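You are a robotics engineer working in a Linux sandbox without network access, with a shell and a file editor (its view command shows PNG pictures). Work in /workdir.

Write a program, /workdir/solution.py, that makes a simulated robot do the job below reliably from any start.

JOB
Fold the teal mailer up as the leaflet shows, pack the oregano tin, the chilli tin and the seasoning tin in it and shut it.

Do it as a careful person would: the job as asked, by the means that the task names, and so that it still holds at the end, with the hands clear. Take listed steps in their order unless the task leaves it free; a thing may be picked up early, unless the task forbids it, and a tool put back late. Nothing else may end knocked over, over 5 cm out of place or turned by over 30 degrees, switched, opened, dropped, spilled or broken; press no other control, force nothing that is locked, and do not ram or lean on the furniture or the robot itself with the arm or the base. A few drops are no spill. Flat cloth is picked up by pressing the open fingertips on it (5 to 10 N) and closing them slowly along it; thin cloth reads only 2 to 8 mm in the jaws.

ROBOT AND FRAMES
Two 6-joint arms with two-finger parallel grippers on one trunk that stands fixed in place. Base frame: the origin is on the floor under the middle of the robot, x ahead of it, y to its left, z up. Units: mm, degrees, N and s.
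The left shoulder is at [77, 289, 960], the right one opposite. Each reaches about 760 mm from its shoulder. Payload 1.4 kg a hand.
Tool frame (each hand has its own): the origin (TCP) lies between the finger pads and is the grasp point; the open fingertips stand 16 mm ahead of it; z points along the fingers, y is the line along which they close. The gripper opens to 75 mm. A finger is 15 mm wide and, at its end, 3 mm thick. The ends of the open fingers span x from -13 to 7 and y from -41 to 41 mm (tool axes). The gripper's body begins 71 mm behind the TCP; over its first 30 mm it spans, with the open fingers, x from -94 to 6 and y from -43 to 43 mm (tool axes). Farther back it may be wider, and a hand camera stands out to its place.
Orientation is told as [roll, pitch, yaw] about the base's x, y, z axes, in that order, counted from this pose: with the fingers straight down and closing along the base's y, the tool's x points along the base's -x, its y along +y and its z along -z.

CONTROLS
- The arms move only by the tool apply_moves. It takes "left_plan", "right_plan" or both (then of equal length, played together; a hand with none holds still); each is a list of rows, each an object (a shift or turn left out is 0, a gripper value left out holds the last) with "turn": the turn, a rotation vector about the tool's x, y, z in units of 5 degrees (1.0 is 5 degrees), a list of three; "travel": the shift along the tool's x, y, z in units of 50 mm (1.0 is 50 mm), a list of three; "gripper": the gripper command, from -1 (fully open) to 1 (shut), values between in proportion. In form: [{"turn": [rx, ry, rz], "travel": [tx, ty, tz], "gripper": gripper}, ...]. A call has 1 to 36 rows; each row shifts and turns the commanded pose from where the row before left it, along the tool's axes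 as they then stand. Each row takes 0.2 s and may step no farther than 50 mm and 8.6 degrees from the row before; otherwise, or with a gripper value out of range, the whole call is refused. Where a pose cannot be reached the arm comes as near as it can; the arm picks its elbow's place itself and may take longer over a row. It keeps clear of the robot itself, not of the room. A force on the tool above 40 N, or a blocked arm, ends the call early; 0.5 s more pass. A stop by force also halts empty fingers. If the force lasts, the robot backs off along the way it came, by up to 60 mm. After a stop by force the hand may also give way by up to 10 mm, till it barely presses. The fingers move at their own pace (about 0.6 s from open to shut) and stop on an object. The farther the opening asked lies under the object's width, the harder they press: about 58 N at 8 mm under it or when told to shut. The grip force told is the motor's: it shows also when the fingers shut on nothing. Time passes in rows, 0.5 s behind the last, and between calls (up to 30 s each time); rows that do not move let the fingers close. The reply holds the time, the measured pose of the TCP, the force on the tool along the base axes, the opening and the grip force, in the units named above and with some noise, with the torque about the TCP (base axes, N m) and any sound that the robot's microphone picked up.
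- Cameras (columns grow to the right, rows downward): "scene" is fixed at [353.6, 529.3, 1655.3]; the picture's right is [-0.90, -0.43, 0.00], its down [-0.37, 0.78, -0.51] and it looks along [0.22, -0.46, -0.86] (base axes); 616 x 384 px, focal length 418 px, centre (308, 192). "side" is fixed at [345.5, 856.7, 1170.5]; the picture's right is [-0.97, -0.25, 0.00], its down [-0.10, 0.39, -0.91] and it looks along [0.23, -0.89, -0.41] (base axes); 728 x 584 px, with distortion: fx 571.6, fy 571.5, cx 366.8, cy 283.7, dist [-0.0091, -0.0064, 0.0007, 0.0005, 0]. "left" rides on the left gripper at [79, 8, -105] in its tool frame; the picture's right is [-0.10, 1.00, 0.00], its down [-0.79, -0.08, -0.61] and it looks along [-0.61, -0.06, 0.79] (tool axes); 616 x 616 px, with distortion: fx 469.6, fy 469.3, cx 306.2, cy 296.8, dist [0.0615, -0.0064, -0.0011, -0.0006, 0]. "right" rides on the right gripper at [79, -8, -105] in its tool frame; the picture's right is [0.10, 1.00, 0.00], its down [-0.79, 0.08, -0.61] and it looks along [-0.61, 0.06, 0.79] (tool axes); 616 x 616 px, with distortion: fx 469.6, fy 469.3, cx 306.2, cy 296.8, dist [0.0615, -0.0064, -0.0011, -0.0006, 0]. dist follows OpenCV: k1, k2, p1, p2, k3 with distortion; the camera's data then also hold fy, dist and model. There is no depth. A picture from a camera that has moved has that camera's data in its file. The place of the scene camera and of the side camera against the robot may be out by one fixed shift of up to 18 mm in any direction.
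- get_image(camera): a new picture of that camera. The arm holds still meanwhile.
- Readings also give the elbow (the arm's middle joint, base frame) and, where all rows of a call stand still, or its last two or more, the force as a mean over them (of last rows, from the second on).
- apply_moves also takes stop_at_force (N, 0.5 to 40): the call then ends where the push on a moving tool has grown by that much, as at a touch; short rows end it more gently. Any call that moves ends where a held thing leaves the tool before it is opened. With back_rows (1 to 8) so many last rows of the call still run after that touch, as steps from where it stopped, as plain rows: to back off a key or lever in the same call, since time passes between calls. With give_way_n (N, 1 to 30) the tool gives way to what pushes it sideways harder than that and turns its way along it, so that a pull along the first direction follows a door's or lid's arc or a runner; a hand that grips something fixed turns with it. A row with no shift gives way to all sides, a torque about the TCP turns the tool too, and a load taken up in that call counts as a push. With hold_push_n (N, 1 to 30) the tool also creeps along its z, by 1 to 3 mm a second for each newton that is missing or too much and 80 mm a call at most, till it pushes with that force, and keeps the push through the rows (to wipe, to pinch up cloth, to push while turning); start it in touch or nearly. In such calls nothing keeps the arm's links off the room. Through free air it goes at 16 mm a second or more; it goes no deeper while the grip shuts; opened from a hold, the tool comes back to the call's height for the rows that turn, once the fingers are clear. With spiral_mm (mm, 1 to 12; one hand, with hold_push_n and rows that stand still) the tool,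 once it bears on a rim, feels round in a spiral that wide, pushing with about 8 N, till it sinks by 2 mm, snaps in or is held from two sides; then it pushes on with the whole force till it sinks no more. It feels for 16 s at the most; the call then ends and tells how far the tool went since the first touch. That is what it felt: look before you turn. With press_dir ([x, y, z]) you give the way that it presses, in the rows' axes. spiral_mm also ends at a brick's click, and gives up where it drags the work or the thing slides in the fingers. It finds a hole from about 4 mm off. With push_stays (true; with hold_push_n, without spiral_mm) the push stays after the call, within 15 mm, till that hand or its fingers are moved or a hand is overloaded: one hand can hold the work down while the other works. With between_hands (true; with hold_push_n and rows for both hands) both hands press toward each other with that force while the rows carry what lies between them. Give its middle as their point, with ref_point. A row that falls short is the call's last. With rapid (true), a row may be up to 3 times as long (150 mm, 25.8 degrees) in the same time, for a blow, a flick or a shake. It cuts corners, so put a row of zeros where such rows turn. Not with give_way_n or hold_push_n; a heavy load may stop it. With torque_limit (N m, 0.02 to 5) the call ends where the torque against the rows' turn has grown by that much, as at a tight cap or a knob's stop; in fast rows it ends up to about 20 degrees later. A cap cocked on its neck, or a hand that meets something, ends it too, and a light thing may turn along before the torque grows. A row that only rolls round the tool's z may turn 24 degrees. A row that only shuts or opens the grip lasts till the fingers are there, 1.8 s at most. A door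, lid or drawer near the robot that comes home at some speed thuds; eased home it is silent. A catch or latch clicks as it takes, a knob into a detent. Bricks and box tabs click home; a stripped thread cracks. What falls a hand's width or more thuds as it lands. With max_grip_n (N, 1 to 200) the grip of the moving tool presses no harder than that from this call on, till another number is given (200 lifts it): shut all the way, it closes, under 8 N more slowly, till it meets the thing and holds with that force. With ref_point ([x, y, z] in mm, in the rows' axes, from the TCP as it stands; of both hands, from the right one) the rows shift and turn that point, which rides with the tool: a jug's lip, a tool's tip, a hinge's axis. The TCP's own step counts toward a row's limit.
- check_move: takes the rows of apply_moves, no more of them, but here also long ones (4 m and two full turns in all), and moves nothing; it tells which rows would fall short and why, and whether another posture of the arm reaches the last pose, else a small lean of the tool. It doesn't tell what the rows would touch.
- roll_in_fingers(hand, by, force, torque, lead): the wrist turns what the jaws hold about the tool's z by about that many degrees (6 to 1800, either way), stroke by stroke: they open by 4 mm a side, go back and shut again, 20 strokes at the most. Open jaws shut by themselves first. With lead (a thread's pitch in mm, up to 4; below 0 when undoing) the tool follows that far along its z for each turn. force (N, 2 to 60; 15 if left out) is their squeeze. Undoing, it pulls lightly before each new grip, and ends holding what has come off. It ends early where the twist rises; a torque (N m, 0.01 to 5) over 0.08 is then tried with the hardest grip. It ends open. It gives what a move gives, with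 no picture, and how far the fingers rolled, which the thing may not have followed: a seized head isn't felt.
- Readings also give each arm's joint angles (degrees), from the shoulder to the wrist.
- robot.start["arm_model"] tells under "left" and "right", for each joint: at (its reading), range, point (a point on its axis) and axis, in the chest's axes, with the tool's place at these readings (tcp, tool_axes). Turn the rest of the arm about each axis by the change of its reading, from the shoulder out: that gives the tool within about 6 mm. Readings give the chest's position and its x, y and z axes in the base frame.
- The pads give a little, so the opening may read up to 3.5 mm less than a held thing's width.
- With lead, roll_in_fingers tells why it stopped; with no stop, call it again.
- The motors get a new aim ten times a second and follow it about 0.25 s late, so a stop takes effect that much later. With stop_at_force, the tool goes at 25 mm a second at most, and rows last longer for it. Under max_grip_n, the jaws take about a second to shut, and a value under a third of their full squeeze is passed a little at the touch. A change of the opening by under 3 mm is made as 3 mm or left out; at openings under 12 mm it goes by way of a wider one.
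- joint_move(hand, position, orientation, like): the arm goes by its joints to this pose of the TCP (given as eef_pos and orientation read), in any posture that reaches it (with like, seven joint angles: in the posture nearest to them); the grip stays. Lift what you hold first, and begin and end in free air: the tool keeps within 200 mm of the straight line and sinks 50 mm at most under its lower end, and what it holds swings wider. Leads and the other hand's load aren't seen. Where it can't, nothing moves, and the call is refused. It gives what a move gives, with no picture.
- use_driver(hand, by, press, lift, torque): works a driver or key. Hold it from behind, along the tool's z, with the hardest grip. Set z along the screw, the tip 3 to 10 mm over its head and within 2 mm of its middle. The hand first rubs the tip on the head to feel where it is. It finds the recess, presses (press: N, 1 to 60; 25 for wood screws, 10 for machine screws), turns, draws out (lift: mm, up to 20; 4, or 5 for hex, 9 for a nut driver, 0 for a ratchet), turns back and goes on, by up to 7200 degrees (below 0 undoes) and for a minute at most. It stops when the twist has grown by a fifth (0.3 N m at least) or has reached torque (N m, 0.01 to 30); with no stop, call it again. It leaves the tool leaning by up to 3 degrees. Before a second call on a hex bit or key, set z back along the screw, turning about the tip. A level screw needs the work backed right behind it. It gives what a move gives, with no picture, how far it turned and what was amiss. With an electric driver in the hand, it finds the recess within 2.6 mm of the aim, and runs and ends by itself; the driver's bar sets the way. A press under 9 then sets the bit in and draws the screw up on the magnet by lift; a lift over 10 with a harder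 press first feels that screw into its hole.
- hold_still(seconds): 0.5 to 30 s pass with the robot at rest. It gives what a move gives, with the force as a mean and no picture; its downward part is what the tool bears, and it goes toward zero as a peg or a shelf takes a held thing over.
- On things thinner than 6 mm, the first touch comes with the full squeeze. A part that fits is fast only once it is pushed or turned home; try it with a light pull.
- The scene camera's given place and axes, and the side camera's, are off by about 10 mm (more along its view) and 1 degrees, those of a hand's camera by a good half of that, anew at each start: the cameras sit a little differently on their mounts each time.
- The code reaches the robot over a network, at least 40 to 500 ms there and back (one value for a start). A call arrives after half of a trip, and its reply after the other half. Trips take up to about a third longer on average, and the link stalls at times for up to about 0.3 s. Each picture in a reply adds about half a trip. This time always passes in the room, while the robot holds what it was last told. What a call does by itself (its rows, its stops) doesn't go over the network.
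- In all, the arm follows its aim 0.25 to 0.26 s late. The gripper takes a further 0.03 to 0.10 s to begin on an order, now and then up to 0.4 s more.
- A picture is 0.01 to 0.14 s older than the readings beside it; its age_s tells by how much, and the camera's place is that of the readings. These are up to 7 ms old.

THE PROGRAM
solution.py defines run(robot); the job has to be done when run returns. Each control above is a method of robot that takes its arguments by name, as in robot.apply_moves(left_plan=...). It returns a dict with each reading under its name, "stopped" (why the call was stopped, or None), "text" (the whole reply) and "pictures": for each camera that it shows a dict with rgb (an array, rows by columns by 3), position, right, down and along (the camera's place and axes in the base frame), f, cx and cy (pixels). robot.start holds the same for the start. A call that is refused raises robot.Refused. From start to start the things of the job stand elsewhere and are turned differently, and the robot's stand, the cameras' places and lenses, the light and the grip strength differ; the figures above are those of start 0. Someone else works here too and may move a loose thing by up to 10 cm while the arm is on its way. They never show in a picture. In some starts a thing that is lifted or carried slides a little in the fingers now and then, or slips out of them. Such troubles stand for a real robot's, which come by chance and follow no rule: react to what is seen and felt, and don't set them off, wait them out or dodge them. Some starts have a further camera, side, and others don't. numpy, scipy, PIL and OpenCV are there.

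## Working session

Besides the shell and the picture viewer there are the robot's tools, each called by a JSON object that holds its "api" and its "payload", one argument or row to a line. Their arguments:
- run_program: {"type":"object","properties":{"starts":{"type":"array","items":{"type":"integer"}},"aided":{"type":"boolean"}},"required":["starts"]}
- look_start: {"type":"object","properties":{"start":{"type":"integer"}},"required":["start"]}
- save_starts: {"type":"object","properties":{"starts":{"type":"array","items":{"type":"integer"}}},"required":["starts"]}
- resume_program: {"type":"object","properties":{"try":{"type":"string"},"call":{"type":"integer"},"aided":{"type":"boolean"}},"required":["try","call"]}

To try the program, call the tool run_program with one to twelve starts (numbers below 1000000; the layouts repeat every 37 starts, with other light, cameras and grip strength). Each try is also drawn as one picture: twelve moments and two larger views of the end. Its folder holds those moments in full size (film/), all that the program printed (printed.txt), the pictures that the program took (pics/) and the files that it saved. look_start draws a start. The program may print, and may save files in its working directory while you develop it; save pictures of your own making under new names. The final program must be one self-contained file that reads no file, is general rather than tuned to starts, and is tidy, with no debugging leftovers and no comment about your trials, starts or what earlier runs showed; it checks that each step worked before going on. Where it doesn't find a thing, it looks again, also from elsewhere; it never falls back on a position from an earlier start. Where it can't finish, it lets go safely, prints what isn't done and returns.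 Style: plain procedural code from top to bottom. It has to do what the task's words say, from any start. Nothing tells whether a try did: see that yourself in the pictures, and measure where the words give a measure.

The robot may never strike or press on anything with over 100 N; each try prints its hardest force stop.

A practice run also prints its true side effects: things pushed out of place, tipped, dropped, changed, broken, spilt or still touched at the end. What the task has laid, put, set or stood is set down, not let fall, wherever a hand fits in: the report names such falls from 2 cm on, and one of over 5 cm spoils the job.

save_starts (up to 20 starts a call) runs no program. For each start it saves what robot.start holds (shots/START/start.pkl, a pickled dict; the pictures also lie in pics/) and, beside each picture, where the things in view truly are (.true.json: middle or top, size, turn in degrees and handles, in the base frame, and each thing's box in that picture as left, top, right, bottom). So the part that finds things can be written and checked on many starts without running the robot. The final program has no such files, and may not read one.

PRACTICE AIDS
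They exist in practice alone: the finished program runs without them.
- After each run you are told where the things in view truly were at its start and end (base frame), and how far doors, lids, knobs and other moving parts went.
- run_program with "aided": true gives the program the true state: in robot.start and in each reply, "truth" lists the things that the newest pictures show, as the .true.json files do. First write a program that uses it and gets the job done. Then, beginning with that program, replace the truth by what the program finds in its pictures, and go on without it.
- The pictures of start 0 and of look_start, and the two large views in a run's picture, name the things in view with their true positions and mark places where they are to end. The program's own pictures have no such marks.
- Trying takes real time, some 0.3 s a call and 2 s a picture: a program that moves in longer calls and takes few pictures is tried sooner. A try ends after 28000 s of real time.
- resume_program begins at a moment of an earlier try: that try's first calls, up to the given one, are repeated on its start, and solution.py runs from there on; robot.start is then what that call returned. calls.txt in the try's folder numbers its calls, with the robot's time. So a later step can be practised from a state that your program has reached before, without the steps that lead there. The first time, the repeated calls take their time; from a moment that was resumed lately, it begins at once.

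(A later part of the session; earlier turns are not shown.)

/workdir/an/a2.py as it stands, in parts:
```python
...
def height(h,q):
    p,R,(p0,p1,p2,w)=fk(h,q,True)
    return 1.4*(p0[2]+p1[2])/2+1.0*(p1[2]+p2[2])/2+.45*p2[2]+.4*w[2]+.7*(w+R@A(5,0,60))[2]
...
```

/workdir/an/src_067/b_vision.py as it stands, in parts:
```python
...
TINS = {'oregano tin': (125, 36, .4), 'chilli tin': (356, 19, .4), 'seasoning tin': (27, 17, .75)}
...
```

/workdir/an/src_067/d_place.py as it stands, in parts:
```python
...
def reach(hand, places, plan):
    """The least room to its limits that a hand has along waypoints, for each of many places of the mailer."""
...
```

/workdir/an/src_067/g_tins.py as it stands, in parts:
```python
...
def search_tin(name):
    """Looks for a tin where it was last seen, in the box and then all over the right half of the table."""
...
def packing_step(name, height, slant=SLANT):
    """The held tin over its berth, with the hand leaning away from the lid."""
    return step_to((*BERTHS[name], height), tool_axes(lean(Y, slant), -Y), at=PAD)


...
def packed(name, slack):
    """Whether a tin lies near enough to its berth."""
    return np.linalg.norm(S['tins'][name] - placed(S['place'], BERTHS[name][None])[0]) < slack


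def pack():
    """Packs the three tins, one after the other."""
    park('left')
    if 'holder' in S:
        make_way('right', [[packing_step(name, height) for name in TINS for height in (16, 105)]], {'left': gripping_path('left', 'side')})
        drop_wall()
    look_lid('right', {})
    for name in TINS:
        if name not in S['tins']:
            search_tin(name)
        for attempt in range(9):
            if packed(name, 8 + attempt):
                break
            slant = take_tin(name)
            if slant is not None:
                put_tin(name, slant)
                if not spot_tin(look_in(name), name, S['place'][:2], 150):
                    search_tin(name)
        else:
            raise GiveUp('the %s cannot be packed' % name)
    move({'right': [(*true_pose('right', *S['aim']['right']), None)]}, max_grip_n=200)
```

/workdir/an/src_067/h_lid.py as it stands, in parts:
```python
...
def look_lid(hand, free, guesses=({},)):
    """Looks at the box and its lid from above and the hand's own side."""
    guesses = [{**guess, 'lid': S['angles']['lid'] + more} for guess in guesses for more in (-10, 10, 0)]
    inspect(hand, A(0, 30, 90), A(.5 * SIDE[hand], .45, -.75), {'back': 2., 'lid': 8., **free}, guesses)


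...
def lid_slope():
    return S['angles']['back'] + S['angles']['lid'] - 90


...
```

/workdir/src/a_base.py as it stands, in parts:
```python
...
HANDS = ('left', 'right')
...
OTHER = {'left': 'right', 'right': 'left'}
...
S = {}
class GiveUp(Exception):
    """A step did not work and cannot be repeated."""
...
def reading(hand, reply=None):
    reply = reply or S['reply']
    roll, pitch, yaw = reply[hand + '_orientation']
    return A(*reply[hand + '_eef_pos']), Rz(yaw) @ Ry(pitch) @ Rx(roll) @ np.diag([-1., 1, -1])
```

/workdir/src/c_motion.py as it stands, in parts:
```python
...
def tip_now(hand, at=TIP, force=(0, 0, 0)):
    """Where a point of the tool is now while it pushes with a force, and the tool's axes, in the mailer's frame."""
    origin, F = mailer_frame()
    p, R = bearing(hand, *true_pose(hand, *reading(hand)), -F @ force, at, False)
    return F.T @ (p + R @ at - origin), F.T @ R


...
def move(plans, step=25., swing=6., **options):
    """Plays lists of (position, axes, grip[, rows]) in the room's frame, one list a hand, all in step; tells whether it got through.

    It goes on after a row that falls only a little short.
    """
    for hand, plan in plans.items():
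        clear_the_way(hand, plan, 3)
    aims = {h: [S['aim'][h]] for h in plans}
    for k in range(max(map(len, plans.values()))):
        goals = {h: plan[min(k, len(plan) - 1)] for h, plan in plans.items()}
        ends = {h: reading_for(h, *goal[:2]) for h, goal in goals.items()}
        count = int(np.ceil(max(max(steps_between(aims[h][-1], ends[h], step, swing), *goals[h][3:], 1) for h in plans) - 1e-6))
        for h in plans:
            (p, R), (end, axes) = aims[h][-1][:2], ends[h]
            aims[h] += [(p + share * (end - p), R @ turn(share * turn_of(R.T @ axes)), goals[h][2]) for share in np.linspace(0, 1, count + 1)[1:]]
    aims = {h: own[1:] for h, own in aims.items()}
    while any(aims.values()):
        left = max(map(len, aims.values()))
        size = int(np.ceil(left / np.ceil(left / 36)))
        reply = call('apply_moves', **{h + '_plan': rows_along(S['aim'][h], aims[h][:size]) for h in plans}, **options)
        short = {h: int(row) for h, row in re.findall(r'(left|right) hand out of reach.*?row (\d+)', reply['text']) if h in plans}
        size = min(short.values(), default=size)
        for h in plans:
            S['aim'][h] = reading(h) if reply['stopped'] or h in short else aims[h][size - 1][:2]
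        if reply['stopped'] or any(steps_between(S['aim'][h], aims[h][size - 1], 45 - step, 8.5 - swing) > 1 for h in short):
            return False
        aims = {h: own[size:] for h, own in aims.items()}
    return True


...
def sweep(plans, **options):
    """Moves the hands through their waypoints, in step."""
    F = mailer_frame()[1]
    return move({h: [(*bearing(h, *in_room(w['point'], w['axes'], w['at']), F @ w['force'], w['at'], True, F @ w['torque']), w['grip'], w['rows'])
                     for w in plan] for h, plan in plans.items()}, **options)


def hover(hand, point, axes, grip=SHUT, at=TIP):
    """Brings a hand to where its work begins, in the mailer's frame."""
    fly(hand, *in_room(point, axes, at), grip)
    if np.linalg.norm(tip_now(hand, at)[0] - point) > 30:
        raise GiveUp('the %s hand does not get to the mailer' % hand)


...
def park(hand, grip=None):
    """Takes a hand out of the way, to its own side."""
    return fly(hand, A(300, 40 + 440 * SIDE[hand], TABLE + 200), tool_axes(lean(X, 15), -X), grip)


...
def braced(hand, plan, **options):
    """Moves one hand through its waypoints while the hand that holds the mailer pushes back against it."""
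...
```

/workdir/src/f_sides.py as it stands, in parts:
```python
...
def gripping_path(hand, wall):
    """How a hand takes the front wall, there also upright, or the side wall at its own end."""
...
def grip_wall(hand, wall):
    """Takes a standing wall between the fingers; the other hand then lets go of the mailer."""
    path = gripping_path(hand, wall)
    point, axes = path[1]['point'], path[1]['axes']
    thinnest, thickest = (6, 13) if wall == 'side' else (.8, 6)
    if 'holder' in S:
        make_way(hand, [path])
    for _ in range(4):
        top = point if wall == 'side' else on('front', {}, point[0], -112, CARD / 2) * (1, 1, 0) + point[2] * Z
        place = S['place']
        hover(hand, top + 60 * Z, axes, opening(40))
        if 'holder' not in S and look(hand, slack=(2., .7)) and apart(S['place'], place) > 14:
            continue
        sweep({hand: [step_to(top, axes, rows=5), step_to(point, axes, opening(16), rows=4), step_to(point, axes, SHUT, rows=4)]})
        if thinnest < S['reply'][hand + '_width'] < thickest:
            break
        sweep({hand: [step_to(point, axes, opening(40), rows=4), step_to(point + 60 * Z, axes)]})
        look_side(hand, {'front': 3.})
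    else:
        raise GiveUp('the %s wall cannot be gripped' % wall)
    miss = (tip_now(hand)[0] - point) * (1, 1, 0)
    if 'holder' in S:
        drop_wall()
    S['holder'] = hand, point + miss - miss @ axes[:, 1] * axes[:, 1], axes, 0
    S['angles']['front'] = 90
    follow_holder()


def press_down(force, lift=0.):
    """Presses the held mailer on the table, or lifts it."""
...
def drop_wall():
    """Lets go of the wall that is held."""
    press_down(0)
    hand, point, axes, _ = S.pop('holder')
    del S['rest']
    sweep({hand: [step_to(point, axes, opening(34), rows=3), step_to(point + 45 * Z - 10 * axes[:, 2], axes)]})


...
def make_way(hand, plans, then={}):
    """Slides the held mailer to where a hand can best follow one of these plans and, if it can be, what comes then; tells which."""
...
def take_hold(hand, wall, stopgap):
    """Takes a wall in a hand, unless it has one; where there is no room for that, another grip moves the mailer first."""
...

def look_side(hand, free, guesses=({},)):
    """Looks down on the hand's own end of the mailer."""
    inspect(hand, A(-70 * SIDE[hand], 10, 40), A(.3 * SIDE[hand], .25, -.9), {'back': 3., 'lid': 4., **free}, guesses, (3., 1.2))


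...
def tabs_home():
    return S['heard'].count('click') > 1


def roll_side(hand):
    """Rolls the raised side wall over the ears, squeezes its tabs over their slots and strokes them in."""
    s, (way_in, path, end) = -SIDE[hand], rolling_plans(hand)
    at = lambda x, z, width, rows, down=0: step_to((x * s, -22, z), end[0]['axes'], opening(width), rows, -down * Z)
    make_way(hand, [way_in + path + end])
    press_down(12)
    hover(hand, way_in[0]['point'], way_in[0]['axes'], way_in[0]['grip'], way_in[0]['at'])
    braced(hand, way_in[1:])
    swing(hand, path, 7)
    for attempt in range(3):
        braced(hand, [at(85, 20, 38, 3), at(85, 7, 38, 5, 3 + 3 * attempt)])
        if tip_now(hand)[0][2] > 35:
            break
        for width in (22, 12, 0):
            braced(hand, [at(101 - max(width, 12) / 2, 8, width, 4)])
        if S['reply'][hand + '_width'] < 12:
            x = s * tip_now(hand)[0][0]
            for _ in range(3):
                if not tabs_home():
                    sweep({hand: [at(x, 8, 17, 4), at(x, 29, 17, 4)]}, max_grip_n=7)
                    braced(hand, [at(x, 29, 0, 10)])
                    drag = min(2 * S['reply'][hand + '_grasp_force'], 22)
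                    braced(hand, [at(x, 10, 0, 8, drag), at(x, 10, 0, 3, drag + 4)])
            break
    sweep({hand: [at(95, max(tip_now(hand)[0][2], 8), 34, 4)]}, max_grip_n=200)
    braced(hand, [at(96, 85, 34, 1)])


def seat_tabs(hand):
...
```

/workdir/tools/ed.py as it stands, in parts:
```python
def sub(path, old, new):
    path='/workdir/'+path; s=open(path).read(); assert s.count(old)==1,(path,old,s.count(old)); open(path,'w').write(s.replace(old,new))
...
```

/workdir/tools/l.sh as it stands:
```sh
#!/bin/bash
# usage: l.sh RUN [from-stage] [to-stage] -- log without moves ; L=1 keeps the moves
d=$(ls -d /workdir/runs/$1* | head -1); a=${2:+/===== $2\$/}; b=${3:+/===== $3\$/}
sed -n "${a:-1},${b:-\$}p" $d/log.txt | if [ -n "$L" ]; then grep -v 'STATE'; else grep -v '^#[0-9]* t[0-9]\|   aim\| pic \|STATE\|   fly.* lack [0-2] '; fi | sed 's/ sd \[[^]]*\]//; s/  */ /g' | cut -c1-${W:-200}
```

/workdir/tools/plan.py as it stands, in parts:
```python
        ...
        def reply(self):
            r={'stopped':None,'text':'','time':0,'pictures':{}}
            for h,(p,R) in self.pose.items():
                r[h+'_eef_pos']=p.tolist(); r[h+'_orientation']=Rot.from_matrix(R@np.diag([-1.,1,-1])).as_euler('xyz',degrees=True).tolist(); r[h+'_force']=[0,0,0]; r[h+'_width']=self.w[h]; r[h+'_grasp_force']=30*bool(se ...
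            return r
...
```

```bash
cd /workdir && L=1 W=260 tools/l.sh 071_start43 pack | sed 's/ back[=~].*topR[=~][0-9]*//' | cut -c1-230 | head -120
```

```text
===== pack
 fly left size 0 lack 0 ends [19.3 -4. ] ['park', 'pack', 'run']
#393 t905 L[-407.4 -103.9 183.2] F[-2. 3. 2.] w0.0 g41 | M[438 73 742] y-88 t0 
make_way right 0 [421. 75.8 -87.7] 7.1 way 14.0 [0. 0.] pack
#394 t908 R[76.7 12.6 82.8] F[ 0. -1. -2.] w8.7 g56 | M[469 98 794] y-88 t9 
#395 t910 R[ 79.8 2.2 147.5] F[-4. 4. -1.] w33.7 g0 | M[472 96 741] y-91 t0 
#396 t913 R[ 83.3 -41.5 284.6] F[ 4. -9. -6.] w0.0 g44 | M[472 96 741] y-91 t0 
 fly right size 45 lack 0 ends [70.4 52.4] ['survey', 'inspect', 'look_lid']
#397 t916 R[ 88. -42.8 228.3] F[ 5. -11. -4.] w0.0 g43 | M[472 96 741] y-91 t0 
#399 t920 R[ 79.1 -9.4 288. ] F[ 2. -6. -4.] w0.0 g43 | M[472 96 741] y-91 t0 
#400 look 270/334 m523 [ 1.9 9.8 -2.6]
grasp oregano tin [ 690. -289. 757.] [180] [39] 12.0
#401 t926 R[378.5 210.5 88.1] F[-0. 0. 2.] w63.9 g0 | M[472 96 741] y-91 t0 
#402 tin oregano tin [ 692. -290.] 0.72 true [701.0, -291.0, 753.0]
#403 t927 R[381.2 228.7 42.6] F[ 0. -15. 2.] w63.9 g0 | M[472 96 741] y-91 t0 
#404 tin oregano tin [ 690. -289.] 0.69 true [701.0, -291.0, 753.0]
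#405 t928 R[380.1 240.7 28.6] F[ 1. -17. 2.] w63.9 g0 | M[472 96 741] y-91 t0 
#406 t929 R[380.1 240.6 11.4] F[-0. -7. 1.] w63.9 g0 | M[472 96 741] y-91 t0 
#407 t932 R[380.1 242.6 10.2] F[0. 4. 2.] w45.9 g27 | M[472 96 741] y-91 t0 
#408 t933 R[379.9 237.3 43.5] F[ 0. -14. 1.] w45.9 g26 | M[472 96 741] y-91 t0 
 fly right size 45 lack 0 ends [ 27.3 -23.7] ['hover', 'put_tin', 'pack']
#409 t940 R[-35.4 -2. 94.2] F[ 7. -5. 0.] w45.9 g27 | M[472 96 741] y-91 t0 right hand out of reach, approached as far as the arm can: row 27 (row 27: the arm can
 fly right size 45 lack 0 ends [ 1.1 -23.7] ['hover', 'put_tin', 'pack']
#410 t942 R[-24.8 1.1 73.5] F[-1. 0. -2.] w45.9 g26 | M[466 95 741] y-90 t0 right hand out of reach, approached as far as the arm can: row 8 (row 8: the arm can't
 fly right size 100 lack 0 ends [ 0.2 -23.7] ['hover', 'put_tin', 'pack']
#411 t945 R[-33.6 -24.3 114.8] F[ 0. -1. -0.] w45.9 g26 | M[466 95 741] y-90 t0 right hand out of reach, approached as far as the arm can: row 4 (row 4: the arm c
FAILED pack GiveUp('the right hand does not get to the mailer') | M[466 95 741] y-90 t0
 fly right size 45 lack 0 ends [ 1.3 12.3] ['withdraw', 'run', '<module>']
#412 t952 R[383.7 236.1 44.3] F[ 1. -16. 1.] w45.9 g27 | M[466 95 741] y-90 t0 
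#413 t955 R[381.5 237.2 47.8] F[-0. 13. -3.] w63.9 g0 | M[466 95 741] y-90 t0 
 fly left size 0 lack 0 ends [-4. -4.] ['park', 'withdraw', 'run']
#414 t956 L[-381.1 -165.1 183.1] F[ 1. -1. -0.] w29.9 g0 | M[466 95 741] y-90 t0 
 fly right size 0 lack 0 ends [22.3 3.3] ['park', 'withdraw', 'run']
#415 t962 R[ 495.7 -148.7 185.7] F[-1. 2. -2.] w30.3 g0 | M[466 95 741] y-90 t0 
===== pack
#416 t967 L[-11.7 -53.4 257.1] F[-8. -5. -5.] w0.0 g43 | M[466 95 741] y-90 t0 
#418 t969 L[ 13.5 -50.3 314.1] F[6. 5. 3.] w0.0 g43 | M[466 95 741] y-90 t0 
#419 look 240/339 m119 [-0.3 -6.7 0.6] front=93(1.0) back=87(0.8) lid=-7(1.1) tuck=-1(0.9) front ear R=90(6.0) back ear R=90(6.0) outer R=90(0.5) top R=80(5.9) inner R=100(5.9) wing R=2(0.8) front ear L=90(5.9) back ear L=90(6.0) 
 fly left size 0 lack 0 ends [32.1 -4. ] ['park', 'pack', 'run']
#420 t975 L[-383.9 -153.6 183.6] F[ 1. 0. -0.] w0.0 g43 | M[466 95 741] y-90 t0 
#421 t981 R[128.5 -73.1 291.4] F[0. 3. 1.] w0.0 g14 | M[466 95 741] y-90 t0 
#423 t984 R[ 82.2 -10.9 301.6] F[ 1. -1. 0.] w0.0 g13 | M[466 95 741] y-90 t0 
#424 look 306/401 m511 [ 0.3 -1.7 0.1]
grasp oregano tin [ 690. -289. 757.] [180] [39] 12.0
#425 t990 R[381.7 211.1 93.6] F[ 0. -15. -1.] w63.9 g0 | M[466 95 741] y-90 t0 
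#426 tin oregano tin [ 687. -294.] 0.73 true [698.0, -295.0, 753.0]
#427 t991 R[385.5 225. 49.8] F[-0. -9. 2.] w63.9 g0 | M[466 95 741] y-90 t0 
#428 tin oregano tin [ 687. -293.] 0.70 true [698.0, -295.0, 753.0]
#429 t992 R[385.8 240.1 36.1] F[ -1. -11. 1.] w63.9 g0 | M[466 95 741] y-90 t0 
#430 t993 R[386.9 239.5 31.1] F[ 1. -2. 3.] w63.9 g0 | M[466 95 741] y-90 t0 
#431 t994 R[387.6 239.8 30.1] F[-0. -1. 1.] w63.9 g0 | M[466 95 741] y-90 t0 
#432 t996 R[387.3 239.8 9.8] F[-0. -1. 1.] w63.9 g0 | M[466 95 741] y-90 t0 
#433 t998 R[388.4 239.8 7.7] F[ 0. 1. -0.] w46.1 g27 | M[466 95 741] y-90 t0 
#434 t1000 R[388.8 236.6 40.8] F[ 0. -7. -2.] w46.1 g27 | M[466 95 741] y-90 t0 
 fly right size 45 lack 0 ends [ 19.2 -16.4] ['hover', 'put_tin', 'pack']
#435 t1007 R[-41.7 6.8 110.4] F[ 8. -5. 0.] w46.1 g27 | M[466 95 741] y-90 t0 right hand out of reach, approached as far as the arm can: row 29 (row 29: the arm c
 fly right size 45 lack 0 ends [ 1.1 -16.4] ['hover', 'put_tin', 'pack']
#436 t1009 R[-35.2 10.9 91.8] F[ 5. -5. 0.] w46.1 g26 | M[462 94 741] y-90 t0 right hand out of reach, approached as far as the arm can: row 8 (row 8: the arm can
 fly right size 100 lack 0 ends [ 1. -16.4] ['hover', 'put_tin', 'pack']
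#437 t1013 R[-37.9 11.1 99.9] F[ 4. -4. 1.] w46.1 g26 | M[462 94 741] y-90 t0 right hand out of reach, approached as far as the arm can: row 11 (row 11: the arm c
#438 t1015 R[-43.4 17.4 44.7] F[1. 0. 0.] w46.1 g27 | M[462 94 741] y-90 t0 right hand out of reach, approached as far as the arm can: row 5 (row 5: the arm is st
#439 t1016 R[-42.9 17. 31.8] F[ 1. -1. 0.] w46.1 g26 | M[462 94 741] y-90 t0 right hand out of reach, approached as far as the arm can: row 2 (row 2: the arm is s
#440 t1016 R[-42.5 15.4 27.4] F[ 1. -0. 2.] w46.1 g27 | M[462 94 741] y-90 t0 right hand out of reach, approached as far as the arm can: row 1 (row 1: the arm is 
#441 t1017 R[-42.6 16.5 29. ] F[-0. 0. -1.] w46.1 g26 | M[462 94 741] y-90 t0 right hand out of reach, approached as far as the arm can: row 1 (row 1: the arm is 
#442 t1018 R[-43.3 17.1 17.7] F[0. 0. 0.] w46.1 g27 | M[462 94 741] y-90 t0 right hand out of reach, approached as far as the arm can: row 3 (row 3: the arm is st
#443 t1019 R[-44.9 17.6 16.8] F[ 1. -1. 1.] w46.1 g27 | M[462 94 741] y-90 t0 right hand out of reach, approached as far as the arm can: row 1 (row 1: the arm is 
#444 t1020 R[-44.2 17.4 15.9] F[ 5. -3. 2.] w46.1 g26 | M[462 94 741] y-90 t0 right hand out of reach, approached as far as the arm can: row 1 (row 1: the arm is 
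 above 6.8
#445 t1021 R[-45. 19. 13.1] F[-2. 2. 0.] w57.0 g0 | M[461 99 741] y-91 t0 right hand out of reach, approached as far as the arm can: row 2 (row 2: the arm is stre
#446 t1022 R[-44.9 18.5 12.6] F[1. 0. 0.] w57.0 g0 | M[461 99 741] y-91 t0 right hand out of reach, approached as far as the arm can: row 1 (row 1: the arm is str
#447 t1023 R[-44.8 17.4 10.3] F[ 6. -5. 2.] w57.0 g0 | M[460 100 741] y-91 t0 right hand out of reach, approached as far as the arm can: row 1 (row 1: the arm is 
#448 t1023 R[-44.7 18.1 11. ] F[ 2. -1. 2.] w57.0 g0 | M[460 100 741] y-91 t0 right hand out of reach, approached as far as the arm can: row 1 (row 1: the arm is 
#449 t1024 R[-42.9 16.2 21. ] F[ 0. 0. -0.] w57.0 g0 | M[460 100 741] y-91 t0 right hand out of reach, approached as far as the arm can: row 2 (row 2: the arm is 
#450 t1028 R[ -2. -29.7 217.6] F[ 1. -3. -4.] w45.1 g26 | M[460 100 741] y-91 t0 
#451 look 108/168 m494 [-3.4 -5.4 -1. ] lid=-5(0.4) | M[460 100 741] y-91 t0
#451 tin oregano tin [539.2 111.4] 0.38 true [431.0, 103.0, 951.0]
grasp oregano tin [539.2 111.4 753. ] [198] [35] -5.8
 fly right size 45 lack 0 ends [ 46. -12.6] ['draw_tin', 'take_tin', 'pack']
#452 t1034 R[-18.1 92.9 78.7] F[ 1. -2. 1.] w45.1 g26 | M[488 104 770] y-93 t30 
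#453 t1039 R[ 6.1 66.5 80.9] F[-3. 3. -3.] w45.1 g27 | M[499 52 741] y-93 t0 
#454 t1043 R[ 34.8 18.1 225.9] F[ 5. -10. -3.] w45.1 g27 | M[499 52 741] y-93 t0 
#455 tin oregano tin [520.2 69.4] 0.32 true [474.0, 69.0, 961.0]
grasp oregano tin [520.2 69.4 753. ] [180] [31] -0.2
 fly right size 0 lack 2 ends [47.4 -0.7] ['take_tin', 'pack', 'run']
#456 t1047 R[28.2 57.4 95.1] F[-10. 9. 1.] w63.9 g0 | M[499 52 741] y-93 t0 heard: thud
#457 tin oregano tin [462.2 92.4] 0.21 true [472.0, 92.0, 752.0]
 fly right size 45 lack 0 ends [-0.7 30.2] ['survey', 'search_tin', 'take_tin']
#458 t1051 R[ 85.7 32.2 253.1] F[ 3. -11. -4.] w63.9 g0 | M[499 52 741] y-93 t0 
#459 tin oregano tin [462.2 91.4] 0.87 true [472.0, 92.0, 752.0]
grasp oregano tin [462.2 91.4 753. ] [222] [31] 12.0
 fly right size 45 lack 0 ends [30.2 35. ] ['take_tin', 'pack', 'run']
#460 t1057 R[18.2 2.6 95.3] F[ 3. -1. 1.] w63.9 g0 | M[499 52 741] y-93 t0 
#461 tin oregano tin [459.2 92.4] 0.36 true [472.0, 92.0, 752.0]
#462 t1058 R[ 4.7 13.1 63.6] F[-3. 2. 2.] w63.9 g0 | M[505 56 741] y-95 t0 
#463 tin oregano tin [466.2 101.4] 0.17 true [480.0, 97.0, 752.0]
 fly right size 45 lack 0 ends [20.8 41.2] ['survey', 'search_tin', 'take_tin']
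#464 t1064 R[ 32.6 -16. 204.5] F[ 5. -9. -2.] w63.9 g0 | M[505 56 741] y-95 t0 
#465 tin oregano tin [469.2 96.4] 0.79 true [480.0, 97.0, 752.0]
grasp oregano tin [469.2 96.4 753. ] [198] [31] 12.0
#466 t1068 R[ 6.6 4.7 96.7] F[-0. -1. 2.] w63.9 g0 | M[505 56 741] y-95 t0 
#467 tin oregano tin [628.2 231.4] 0.02 true [480.0, 97.0, 752.0]
#468 t1072 R[ 28.4 -2.8 200.5] F[-7. 11. 2.] w63.9 g0 | M[505 56 741] y-95 t0 
#469 tin oregano tin [470.2 97.4] 0.88 true [480.0, 97.0, 752.0]
grasp oregano tin [470.2 97.4 753. ] [198] [31] 12.0
#470 t1076 R[ 6.5 6.3 95.1] F[12. -8. -0.] w63.9 g0 | M[505 56 741] y-95 t0 
#471 tin oregano tin [467.2 97.4] 0.06 true [480.0, 97.0, 752.0]
#472 t1080 R[ 27.4 -3.7 201.6] F[ 7. -10. -4.] w63.9 g0 | M[505 56 741] y-95 t0 
#473 tin oregano tin [469.2 97.4] 0.86 true [480.0, 97.0, 752.0]
grasp oregano tin [469.2 97.4 753. ] [198] [31] 12.0
#474 t1083 R[ 5.2 4.5 95.3] F[-1. 2. 1.] w63.9 g0 | M[505 56 741] y-95 t0 
#475 tin oregano tin [625.2 231.4] 0.02 true [480.0, 97.0, 752.0]
#476 t1087 R[ 28.9 -3.8 198.5] F[ 2. -5. -3.] w63.9 g0 | M[505 56 741] y-95 t0 
#477 tin oregano tin [470.2 96.4] 0.86 true [480.0, 97.0, 752.0]
grasp oregano tin [470.2 96.4 753. ] [198] [31] 12.0
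#478 t1091 R[ 5.9 6.4 96.8] F[-8. 7. 1.] w63.9 g0 | M[505 56 741] y-95 t0 
#479 tin oregano tin [470.2 99.4] 0.06 true [480.0, 97.0, 752.0]
#480 t1095 R[ 29.4 -2.8 198.7] F[-3. 5. -0.] w63.9 g0 | M[505 56 741] y-95 t0 
#481 tin oregano tin [470.2 97.4] 0.85 true [480.0, 97.0, 752.0]
grasp oregano tin [470.2 97.4 753. ] [198] [31] 12.0
#482 t1099 R[ 8.3 6.3 95.4] F[ 6. -6. -0.] w63.9 g0 | M[505 56 741] y-95 t0 
```

```bash
cd /workdir; cat src/d_place.py | sed -n 1,140p
```

```text
# ---------------------------------------------------------------- moving the mailer about

CELL = 5.
GRID = A(500, 80), 600
CELLS = GRID[0] + np.dstack(np.meshgrid(*[np.arange(-GRID[1], GRID[1] + 1, CELL)] * 2))


def room_at(points, height=0.):
    """How far points are, seen from above, from anything on the table that reaches their height; low things are lowest at their rims."""
    index = np.int32(np.clip(np.round((points[..., :2] - GRID[0] + GRID[1]) / CELL), 0, len(CELLS) - 1))
    anything, tall = S['room'][:, index[..., 1], index[..., 0]]
    return np.minimum(anything + 4 * np.maximum(height - 12, 0), tall)


def set_room(taken, tall):
    depth = lambda layer: cv2.distanceTransform(np.uint8(layer), cv2.DIST_L2, 5) * CELL
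    S['room'] = np.array([depth(~layer) - depth(layer) for layer in (taken, tall)])


def map_room(views):
    """Maps the table's near edge and what stands on the table: all that has not the colour of the table round the blank."""
    outline = cKDTree(placed(S['place'], np.concatenate(list(FACES.values())))).query(CELLS)[0]
    bare = seen = 0
    for own in views.values():
        tints, clear = [], []
        for pic, eye, axes, _ in own:
            rgb = cv2.GaussianBlur(np.float32(pic['rgb']), (0, 0), 1.5) + 1
            laid = lambda layer: top_view(pic, eye, axes, layer, *GRID, CELL, TABLE)
            tints.append(laid(np.log(rgb[..., ::2] / rgb[..., 1:2])))
            clear.append((laid(1 - pic['robot']) > .99) & (np.linalg.norm(CELLS - eye[:2], axis=-1) < 2.2 * (eye[2] - TABLE)))
        tints, clear = np.array(tints), np.array(clear)
        table = np.median(tints[clear & (outline > 15) & (outline < 60) & (CELLS[..., 0] > S['place'][0])], 0)
        bare = bare + (clear & (np.linalg.norm(tints - table, axis=-1) < .55 * np.linalg.norm(table))).sum(0)
        seen = seen + clear.sum(0)
    free = bare > .4 * seen
    x, known = CELLS[0, :, 0], (seen > 0) & (outline > 15) & (abs(CELLS[..., 1] - 150) < 400)
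    S['edge'] = x[(x < S['place'][0]) & ((free & known).sum(0) < .5 * known.sum(0) + 2)].max()
    tins = np.min([np.linalg.norm(CELLS - spot, axis=-1) for spot in S['tins'].values()], 0, initial=np.inf)
    taken = np.uint8(~free & (outline > 15) & (x > S['edge'] + 15) | (tins < 40))
    _, patches, sizes, _ = cv2.connectedComponentsWithStats(cv2.morphologyEx(taken, cv2.MORPH_OPEN, np.ones((4, 4), np.uint8)))
    taken = (patches > 0) & (sizes[patches, cv2.CC_STAT_AREA] > (60 / CELL) ** 2)
    set_room(taken | (x < 100), taken & (x > S['place'][0] + 120) & (tins > 100))


def placed(places, points):
    """Where points of the mailer's frame lie on the table for each of many places."""
    c, s = cos(places[..., 2:]), sin(places[..., 2:])
    return np.stack([places[..., :1] + c * points[..., 0] - s * points[..., 1], places[..., 1:2] + s * points[..., 0] + c * points[..., 1]], -1)


def card_points(angles, every=3):
    """The corners of all panels and points along their rims, in the mailer's frame."""
    return np.concatenate([np.r_[PANELS[name][3], EDGES[name][0][::every, :2]] @ R.T[:2] + t for name, (R, t) in panel_poses(angles).items()])


def room_for(places, points):
    """How much room the mailer has at each of many places, to other things and to the table's edge."""
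    return np.minimum(room_at(placed(places, points), points[:, 2]).min(-1), places[..., 0] - S['edge'] - 60)


def reach(hand, places, plan):
    """The least room to its limits that a hand has along waypoints, for each of many places of the mailer."""
    c, s, zero = cos(places[:, 2]), sin(places[:, 2]), np.zeros(len(places))
    F = np.stack([c, -s, zero, s, c, zero, zero, zero, zero + 1], -1).reshape(-1, 3, 3)
    least = np.inf
    for w in plan:
        p, R = np.c_[places[:, :2], zero + TABLE] + F @ (w['point'] - w['axes'] @ w['at']), F @ w['axes']
        points = p[:, None] + np.r_[HAND_POINTS, [w['at']]] @ np.swapaxes(R, 1, 2)
        room = room_at(points, points[..., 2] - TABLE).min(-1)
        least = np.minimum(least, np.minimum(margin(hand, p, R), room))
    return least


PLACES = np.stack(np.meshgrid(np.arange(260, 581, 15.), np.arange(0, 381, 15.), np.arange(-130, 25, 7.)), -1).reshape(-1, 3)


def fitness(places, plans):
    """The least room that the mailer and the hands with these waypoints have, for each of many places."""
    return np.min([room_for(places, card_points(S['angles'], 5))] + [reach(hand, places, plan) for hand, plan in plans.items()], 0)


def apart(places, goal):
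    return np.hypot(*(places[..., :2] - goal[:2]).T).T + 2.2 * abs(wrap(places[..., 2] - goal[2]))


def pushes():
    """Pushes on the flat blank's rim: the point, its outward normal, and the blank's places on the way, in its own frame."""
    points, normals, cut = (np.concatenate([EDGES[name][k][1::3] for name in PANELS]) for k in range(3))
    outlines = [np.float32(panel[3]) for panel in PANELS.values()]
    outside = lambda p: -max(cv2.pointPolygonTest(outline, tuple(p), True) for outline in outlines)
    centre, radius = A(0, 48), 160.
    found = []
    for point, normal in zip(points[cut, :2], normals[cut, :2]):
        if outside(point + 24 * normal) > 22 and all(abs(outside(point + 8 * normal + s * normal[::-1] * (1, -1)) - 8) < 1.5 for s in (-14, 14)):
            for slant in (-25, 0, 25):
                force, arm = -Rz(slant)[:2, :2] @ normal, point - centre
                spin = (arm[0] * force[1] - arm[1] * force[0]) / radius ** 2 + 1e-7
                speed = np.linalg.norm(force + spin * A(-arm[1], arm[0]))
                pivot = centre + A(-force[1], force[0]) / spin
                yaws = np.degrees(spin / speed) * np.arange(0, 201, 20.)
                found.append((point, normal, np.array([[*(pivot - Rz(yaw)[:2, :2] @ pivot), yaw] for yaw in yaws])))
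    return map(np.array, zip(*found))


def pushing_pose(hand, places, point, normal, side, off=4., height=0.):
    """The TCP poses with the shut fingers' flat side at a point of the rim, leaning along the rim where the reach needs it."""
    level = lambda xy: np.concatenate([xy, 0 * xy[..., :1]], -1)
    tip = level(placed(places, (point + off * normal)[..., None, :])[..., 0, :]) + (TABLE + height) * Z
    out = level(placed(places * (0, 0, 1), normal[..., None, :])[..., 0, :])
    along, arm = np.cross(Z, out), level((tip - shoulder(hand))[..., :2])
    far = np.clip((np.linalg.norm(arm, axis=-1, keepdims=True) - 420) / 250, 0, .35)
    R = tool_axes(-Z - .12 * out + far * along * (along * unit(arm)).sum(-1, keepdims=True), side * along)
    return tip - R @ TIP, R


def best_push(goal, hands=HANDS):
    """The first of up to three pushes that bring the flat blank nearest to a place."""
    points, normals, ways = pushes()
    rim = card_points({}, 4)
    least = min(8, room_for(S['place'], rim))
    beam, best = [(S['place'], None, 0.)], (apart(S['place'], goal), None)
    for depth in range(3):
        ends = []
        for place, first, spent in beam:
            places = np.dstack([placed(place, ways[..., :2].reshape(-1, 2)).reshape(*ways.shape[:2], 2), place[2] + ways[..., 2]])
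            fine = room_for(places, rim) >= least
            for hand, side in ((h, s) for h in hands for s in (1, -1)):
                p, R = pushing_pose(hand, places, points[:, None], normals[:, None], side, 10.)
                able = fine & (room_at(p) > 25) & (p[..., 0] > S['edge'] + 8) & (margin(hand, p, R) > 6)
                costs = np.where(np.minimum.accumulate(able, 1), apart(places, goal), np.inf)
                costs = costs[:, 1:] + spent + 12 + .6 * np.arange(len(ways[0]) - 1)
                costs[sum(np.linalg.norm(points - point, axis=1) < 40 for point in S['slips'][hand]) > 1] = np.inf
                for k in np.argsort(costs, None)[:100]:
                    i, j = np.unravel_index(k, costs.shape)
                    ends.append((costs[i, j], places[i, j + 1], first or (hand, points[i], normals[i], side, places[i, :j + 2]), spent + 12 + .6 * j))
        beam = []
        for cost, place, first, spent in sorted(ends, key=lambda end: end[0]):
            if cost < best[0]:
```

```bash
cd /workdir && cp -r src an/src_071 && cat > /tmp/e.py <<'E'
exec(open('/workdir/tools/ed.py').read())
sub('src/c_motion.py',"""        for h in plans:
            S['aim'][h] = reading(h) if reply['stopped'] or h in short else aims[h][size - 1][:2]
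""","""        S['aim'].update({h: aims[h][size - 1][:2] for h in plans})
        S['aim'].update({h: reading(h) for h in (HANDS if reply['stopped'] else short)})
""")
sub('src/f_sides.py',"""            x = s * tip_now(hand)[0][0]
            for _ in range(3):
                if not tabs_home():
                    sweep({hand: [at(x, 8, 17, 4), at(x, 29, 17, 4)]}, max_grip_n=7)
                    braced(hand, [at(x, 29, 0, 10)])
                    drag = min(2 * S['reply'][hand + '_grasp_force'], 22)
                    braced(hand, [at(x, 10, 0, 8, drag), at(x, 10, 0, 3, drag + 4)])
            break
    sweep({hand: [at(95, max(tip_now(hand)[0][2], 8), 34, 4)]}, max_grip_n=200)
""","""            x = s * tip_now(hand)[0][0]
            for _ in range(3):
                if not tabs_home():
                    sweep({hand: [at(x, height(), 17, 4), at(x, 29, 17, 4)]}, max_grip_n=7)
                    braced(hand, [at(x, 29, 0, 10)])
                if not tabs_home():
                    drag = min(1.7 * S['reply'][hand + '_grasp_force'], 21)
                    braced(hand, [at(x, 10, 0, 8, drag), at(x, 10, 0, 3, drag + 4)])
                    braced(hand, [at(x, height() + 6, 0, 6)])
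            break
    sweep({hand: [at(95, height(), 34, 4)]}, max_grip_n=200)
""")
sub('src/f_sides.py',"""    make_way(hand, [way_in + path + end])
    press_down(12)
    hover(hand, way_in[0]['point'], way_in[0]['axes'], way_in[0]['grip'], way_in[0]['at'])
    braced(hand, way_in[1:])
""","""    height = lambda: max(tip_now(hand)[0][2], 8)
    make_way(hand, [way_in + path + end])
    press_down(12)
    hover(hand, way_in[0]['point'], way_in[0]['axes'], way_in[0]['grip'], way_in[0]['at'])
    braced(hand, way_in[1:])
""")
sub('src/f_sides.py',"        if tip_now(hand)[0][2] > 35:\n","        if height() > 35:\n")
sub('src/f_sides.py','''def look_side(hand, free''','''def leave_for(hand, plan, then={}):
    """Leaves the mailer where a hand can follow a plan; one that stands free is taken again only if it is out of reach."""
    if 'holder' not in S and reach(hand, S['place'][None], plan)[0] < 0 and lid_slope() < 25:
        take_hold(hand, 'side', (OTHER[hand], 'side'))
    if 'holder' in S:
        make_way(hand, [plan], then)
        drop_wall()


def look_side(hand, free''')
sub('src/g_tins.py',"""    park('left')
    if 'holder' in S:
        make_way('right', [[packing_step(name, height) for name in TINS for height in (16, 105)]], {'left': gripping_path('left', 'side')})
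        drop_wall()
    look_lid('right', {})
    for name in TINS:
        if name not in S['tins']:
            search_tin(name)
        for attempt in range(9):
            if packed(name, 8 + attempt):
                break
""","""    plan = [packing_step(name, height) for name in TINS for height in (16, 105)]
    leave_for('right', plan, {'left': gripping_path('left', 'side')})
    park('left')
    look_lid('right', {})
    for name in TINS:
        if name not in S['tins']:
            search_tin(name)
        for attempt in range(9):
            if packed(name, 8 + attempt):
                break
            if reach('right', S['place'][None], plan)[0] < -4:
                raise GiveUp('the box is out of reach')
""")
sub('src/h_lid.py',"""    if 'holder' in S:
        make_way('left', [[{**start, 'point': start['point'] + 25 * Z}] + way_down])
        drop_wall()
""","""    leave_for('left', [{**start, 'point': start['point'] + 25 * Z}] + way_down)
""")
E
python3 /tmp/e.py; grep -n "tins'\]" src/*.py | grep -v g_tins; for r in 57 48 86 53 51; do W=200 tools/l.sh 071_start$r pack wingR | grep -v "^grasp" | cut -c1-110; done | head -120
```

```text
src/d_place.py:40:    tins = np.min([np.linalg.norm(CELLS - spot, axis=-1) for spot in S['tins'].values()], 0, initial=np.inf)
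src/d_place.py:241:            S['tins'][name] = spot
===== pack
make_way right 0 [440. 75. -67.] 14.0 way 14.0 [0. 0.] pack
#438 look 171/234 m379 [-2.4 -0.2 0. ] back=88(0.5) lid=-1(0.6) | M[442 83 742] y-66 t0 back=89 beL~90 beR=90 
#444 look 259/344 m340 [-2.4 -1.1 0.1] back=88(0.4) lid=0(0.5) | M[442 83 741] y-66 t0 back=89 beL=90 beR~90 f
#446 tin oregano tin [ 559. -227.] 0.74 true [565.0, -231.0, 753.0]
#448 tin oregano tin [ 560. -227.] 0.72 true [565.0, -231.0, 753.0]
 above 4.0
#464 look 145/201 m183 [-7.2 3.6 -2.2] lid=-0(0.4) | M[441 92 741] y-68 t0 back=89 beL~90 beR~90 feL~90 feR=90
#464 tin oregano tin [432.4 136.9] 0.79 true [436.0, 136.0, 752.0]
#466 tin chilli tin [ 520. -162.] 0.88 true [525.0, -164.0, 753.0]
#468 tin chilli tin [ 520. -162.] 0.86 true [525.0, -164.0, 753.0]
 above 1.3
#483 look 69/101 m233 [8.3 3.3 3.2] lid=-0(0.6) | M[448 86 741] y-65 t0 back=89 beL~90 beR=90 feL~90 feR=90 fr
#483 tin chilli tin [473.6 52.4] 0.80 true [477.0, 51.0, 752.0]
#485 tin seasoning tin [479. -94.] 0.75 true [485.0, -97.0, 753.0]
#487 tin seasoning tin [480. -96.] 0.69 true [485.0, -97.0, 753.0]
 above 1.1
#501 look 92/153 m277 [ 0.8 0.3 -0.2] lid=0(0.9) | M[448 86 741] y-65 t0 back=89 beL~90 beR=90 feL~90 feR=90 f
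#501 tin seasoning tin [429.2 78.9] 0.70 true [431.0, 77.0, 752.0]
OK pack #502 146s wait 1718 cpu 117
===== wingR
===== pack
make_way right 0 [425. 75. -74.] 14.0 way 14.0 [0. 0.] pack
#407 look 200/274 m195 [-1.4 0.5 0.2] back=88(0.5) lid=-5(0.7) | M[431 84 743] y-72 t1 back=89 beL~90 beR=90 f
#413 look 221/281 m179 [-0.5 -1. 0.2] back=88(0.6) lid=-5(0.7) | M[433 86 741] y-72 t0 back=89 beL=90 beR~90 f
#415 tin oregano tin [ 519. -161.] 0.73 true [526.0, -162.0, 753.0]
#417 tin oregano tin [ 519. -161.] 0.72 true [526.0, -162.0, 753.0]
 above -1.3
#433 look 155/211 m194 [-6. -1.6 -1.9] lid=-5(0.4) | M[428 93 741] y-74 t0 back~89 beL~90 beR~90 feL=90 feR=90
#433 tin oregano tin [421.3 138.5] 0.80 true [425.0, 137.0, 752.0]
#435 tin chilli tin [ 570. -220.] 0.86 true [577.0, -221.0, 753.0]
#437 tin chilli tin [ 572. -219.] 0.86 true [577.0, -221.0, 753.0]
 above -2.6
#452 look 60/83 m243 [ 8.4 -2.9 2.1] lid=-6(1.1) | M[427 83 741] y-72 t0 back=89 beL~90 beR=90 feL~90 feR=90 f
#452 tin chilli tin [443.7 48.6] 0.81 true [450.0, 46.0, 752.0]
#454 tin seasoning tin [ 622. -278.] 0.79 true [629.0, -280.0, 753.0]
#456 tin seasoning tin [ 624. -277.] 0.72 true [629.0, -280.0, 753.0]
#464 tin seasoning tin [ 640. -278.] 0.74 true [645.0, -283.0, 753.0]
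#466 tin seasoning tin [ 638. -280.] 0.76 true [645.0, -283.0, 753.0]
#468 tin seasoning tin [ 640. -281.] 0.73 true [645.0, -283.0, 753.0]
 above -2.2
#483 look 125/174 m278 [-1.5 -0. -0.5] lid=-6(0.9) | M[427 83 741] y-72 t0 back=89 beL~90 beR=90 feL~90 feR=90
#483 tin seasoning tin [406.2 78.1] 0.72 true [411.0, 76.0, 752.0]
OK pack #484 169s wait 1575 cpu 99
===== wingR
===== pack
make_way right 0 [410. 60. -88.] 14.0 way 14.0 [0. 0.] pack
#403 look 217/253 m129 [-3.7 -3.4 0.7] back=87(0.5) lid=-0(0.6) | M[420 69 742] y-86 t0 back=89 beL~90 beR=90 
#409 look 283/349 m483 [ 1.1 3.3 -0.1] back=88(0.5) lid=1(0.6) | M[422 71 741] y-86 t0 back=89 beL=90 beR~90 f
#411 tin oregano tin [ 304. -320.] 0.72 true [316.0, -319.0, 753.0]
#413 tin oregano tin [ 305. -320.] 0.78 true [316.0, -319.0, 753.0]
 above -1.5
#427 look 170/246 m219 [-6.3 2.6 -1.8] lid=-0(0.3) | M[424 79 741] y-88 t0 back~89 beL~90 beR~90 feL=90 feR=90
#427 tin oregano tin [418.4 119.9] 0.81 true [430.0, 119.0, 752.0]
#429 tin chilli tin [ 379. -295.] 0.82 true [390.0, -296.0, 753.0]
#431 tin chilli tin [ 380. -295.] 0.76 true [390.0, -296.0, 753.0]
 above -0.9
#445 look 87/125 m250 [6.3 1.5 3.3] lid=-0(0.4) | M[427 70 741] y-85 t0 back=89 beL~90 beR=90 feL~90 feR=90 fr
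#445 tin chilli tin [424.1 29.6] 0.83 true [437.0, 28.0, 752.0]
#447 tin seasoning tin [ 454. -271.] 0.69 true [465.0, -273.0, 753.0]
#449 tin seasoning tin [ 454. -271.] 0.65 true [465.0, -273.0, 753.0]
 above 2.1
#464 look 133/199 m298 [ 2.3 1.6 -0.3] lid=-1(0.6) | M[427 70 741] y-85 t0 back=89 beL~90 beR=90 feL~90 feR=90
#464 tin seasoning tin [396.9 69.4] 0.72 true [408.0, 69.0, 752.0]
OK pack #465 159s wait 1572 cpu 93
===== wingR
===== pack
make_way right 0 [425. 60. -81.] 14.0 way 14.0 [0. 0.] pack
#430 look 181/217 m209 [-2. -1.9 0.4] back=89(0.8) lid=-8(1.1) | M[423 66 742] y-80 t0 back=89 beL~90 beR=90 f
#436 look 253/305 m288 [-1.5 -1.6 0.4] back=88(0.5) lid=-7(0.7) | M[423 66 741] y-80 t0 back=89 beL=90 beR~90 
#438 tin oregano tin [ 502. -151.] 0.81 true [504.0, -152.0, 753.0]
#440 tin oregano tin [ 504. -152.] 0.81 true [504.0, -152.0, 753.0]
#442 tin oregano tin [ 505. -151.] 0.77 true [504.0, -152.0, 753.0]
 above -0.4
#458 look 167/213 m224 [-7.5 -1.3 -2.5] lid=-6(0.3) | M[421 75 741] y-82 t0 back=89 beL~90 beR~90 feL~90 feR=9
#458 tin oregano tin [422.8 116.8] 0.77 true [424.0, 116.0, 752.0]
#460 tin chilli tin [ 581. -164.] 0.87 true [581.0, -164.0, 753.0]
#462 tin chilli tin [ 582. -163.] 0.82 true [581.0, -164.0, 753.0]
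 above 0.3
#476 look 79/88 m229 [ 8. -1.5 2.3] lid=-6(1.1) | M[419 67 741] y-80 t0 back=89 beL~90 beR=90 feL~90 feR=90 fr
#476 tin chilli tin [434.4 27.7] 0.78 true [435.0, 26.0, 752.0]
#478 tin seasoning tin [ 659. -175.] 0.77 true [658.0, -175.0, 753.0]
#480 tin seasoning tin [ 660. -175.] 0.66 true [658.0, -175.0, 753.0]
 above -0.4
#494 look 121/164 m268 [0.6 0.6 0.6] lid=-7(0.9) | M[420 66 741] y-79 t0 back=89 beL~90 beR=90 feL~90 feR=90 f
#494 tin seasoning tin [399.1 63.2] 0.67 true [400.0, 62.0, 752.0]
OK pack #495 154s wait 1647 cpu 111
===== wingR
===== pack
make_way right 0 [425. 60. -81.] 14.0 way 14.0 [0. 0.] pack
#432 look 183/222 m333 [-1.3 -0.1 -0.3] back=87(0.7) lid=-1(0.9) | M[430 67 743] y-80 t1 back=89 beL~90 beR=90
#438 look 265/293 m351 [0.3 0.7 0.3] back=88(0.4) lid=-0(0.6) | M[430 67 741] y-80 t0 back=89 beL=90 beR~90 fe
#440 tin oregano tin [ 500. -120.] 0.82 true [510.0, -122.0, 753.0]
#442 tin oregano tin [ 500. -122.] 0.79 true [510.0, -122.0, 753.0]
 above -0.4
#458 look 164/196 m204 [-9. 3.8 0.9] lid=-0(0.3) | M[433 77 741] y-79 t0 back~89 beL~90 beR~90 feL=90 feR=90 f
#458 tin oregano tin [419.5 114.7] 0.78 true [430.0, 117.0, 752.0]
#460 tin oregano tin [416.5 115.7] 0.72 true [430.0, 117.0, 752.0]
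#462 tin oregano tin [416.5 115.7] 0.40 true [430.0, 117.0, 752.0]
 above -0.3
#476 look 167/199 m200 [-6.6 5. -1.5] lid=-0(0.3) | M[437 84 741] y-80 t0 back~89 beL~90 beR~90 feL=90 feR=90 
#476 tin oregano tin [429.1 127.2] 0.76 true [440.0, 128.0, 752.0]
#478 tin chilli tin [ 546. -185.] 0.87 true [557.0, -184.0, 753.0]
#480 tin chilli tin [ 547. -185.] 0.86 true [557.0, -184.0, 753.0]
 above 2.6
#495 look 62/78 m201 [5. 1.2 2.4] lid=-2(0.6) | M[439 78 741] y-78 t0 back=89 beL~90 beR=90 feL~90 feR=90 fron
#495 tin chilli tin [445.1 37.5] 0.81 true [457.0, 37.0, 752.0]
#497 tin seasoning tin [ 593. -247.] 0.74 true [603.0, -247.0, 753.0]
#499 tin seasoning tin [ 594. -247.] 0.75 true [603.0, -247.0, 753.0]
 above 4.3
#514 look 117/148 m280 [ 1.8 1.5 -0.3] lid=-2(0.5) | M[439 78 741] y-78 t0 back~89 beL~90 beR=90 feL~90 feR=90
#514 tin seasoning tin [409. 72.] 0.73 true [419.0, 74.0, 752.0]
OK pack #515 209s wait 1920 cpu 108
===== wingR
```

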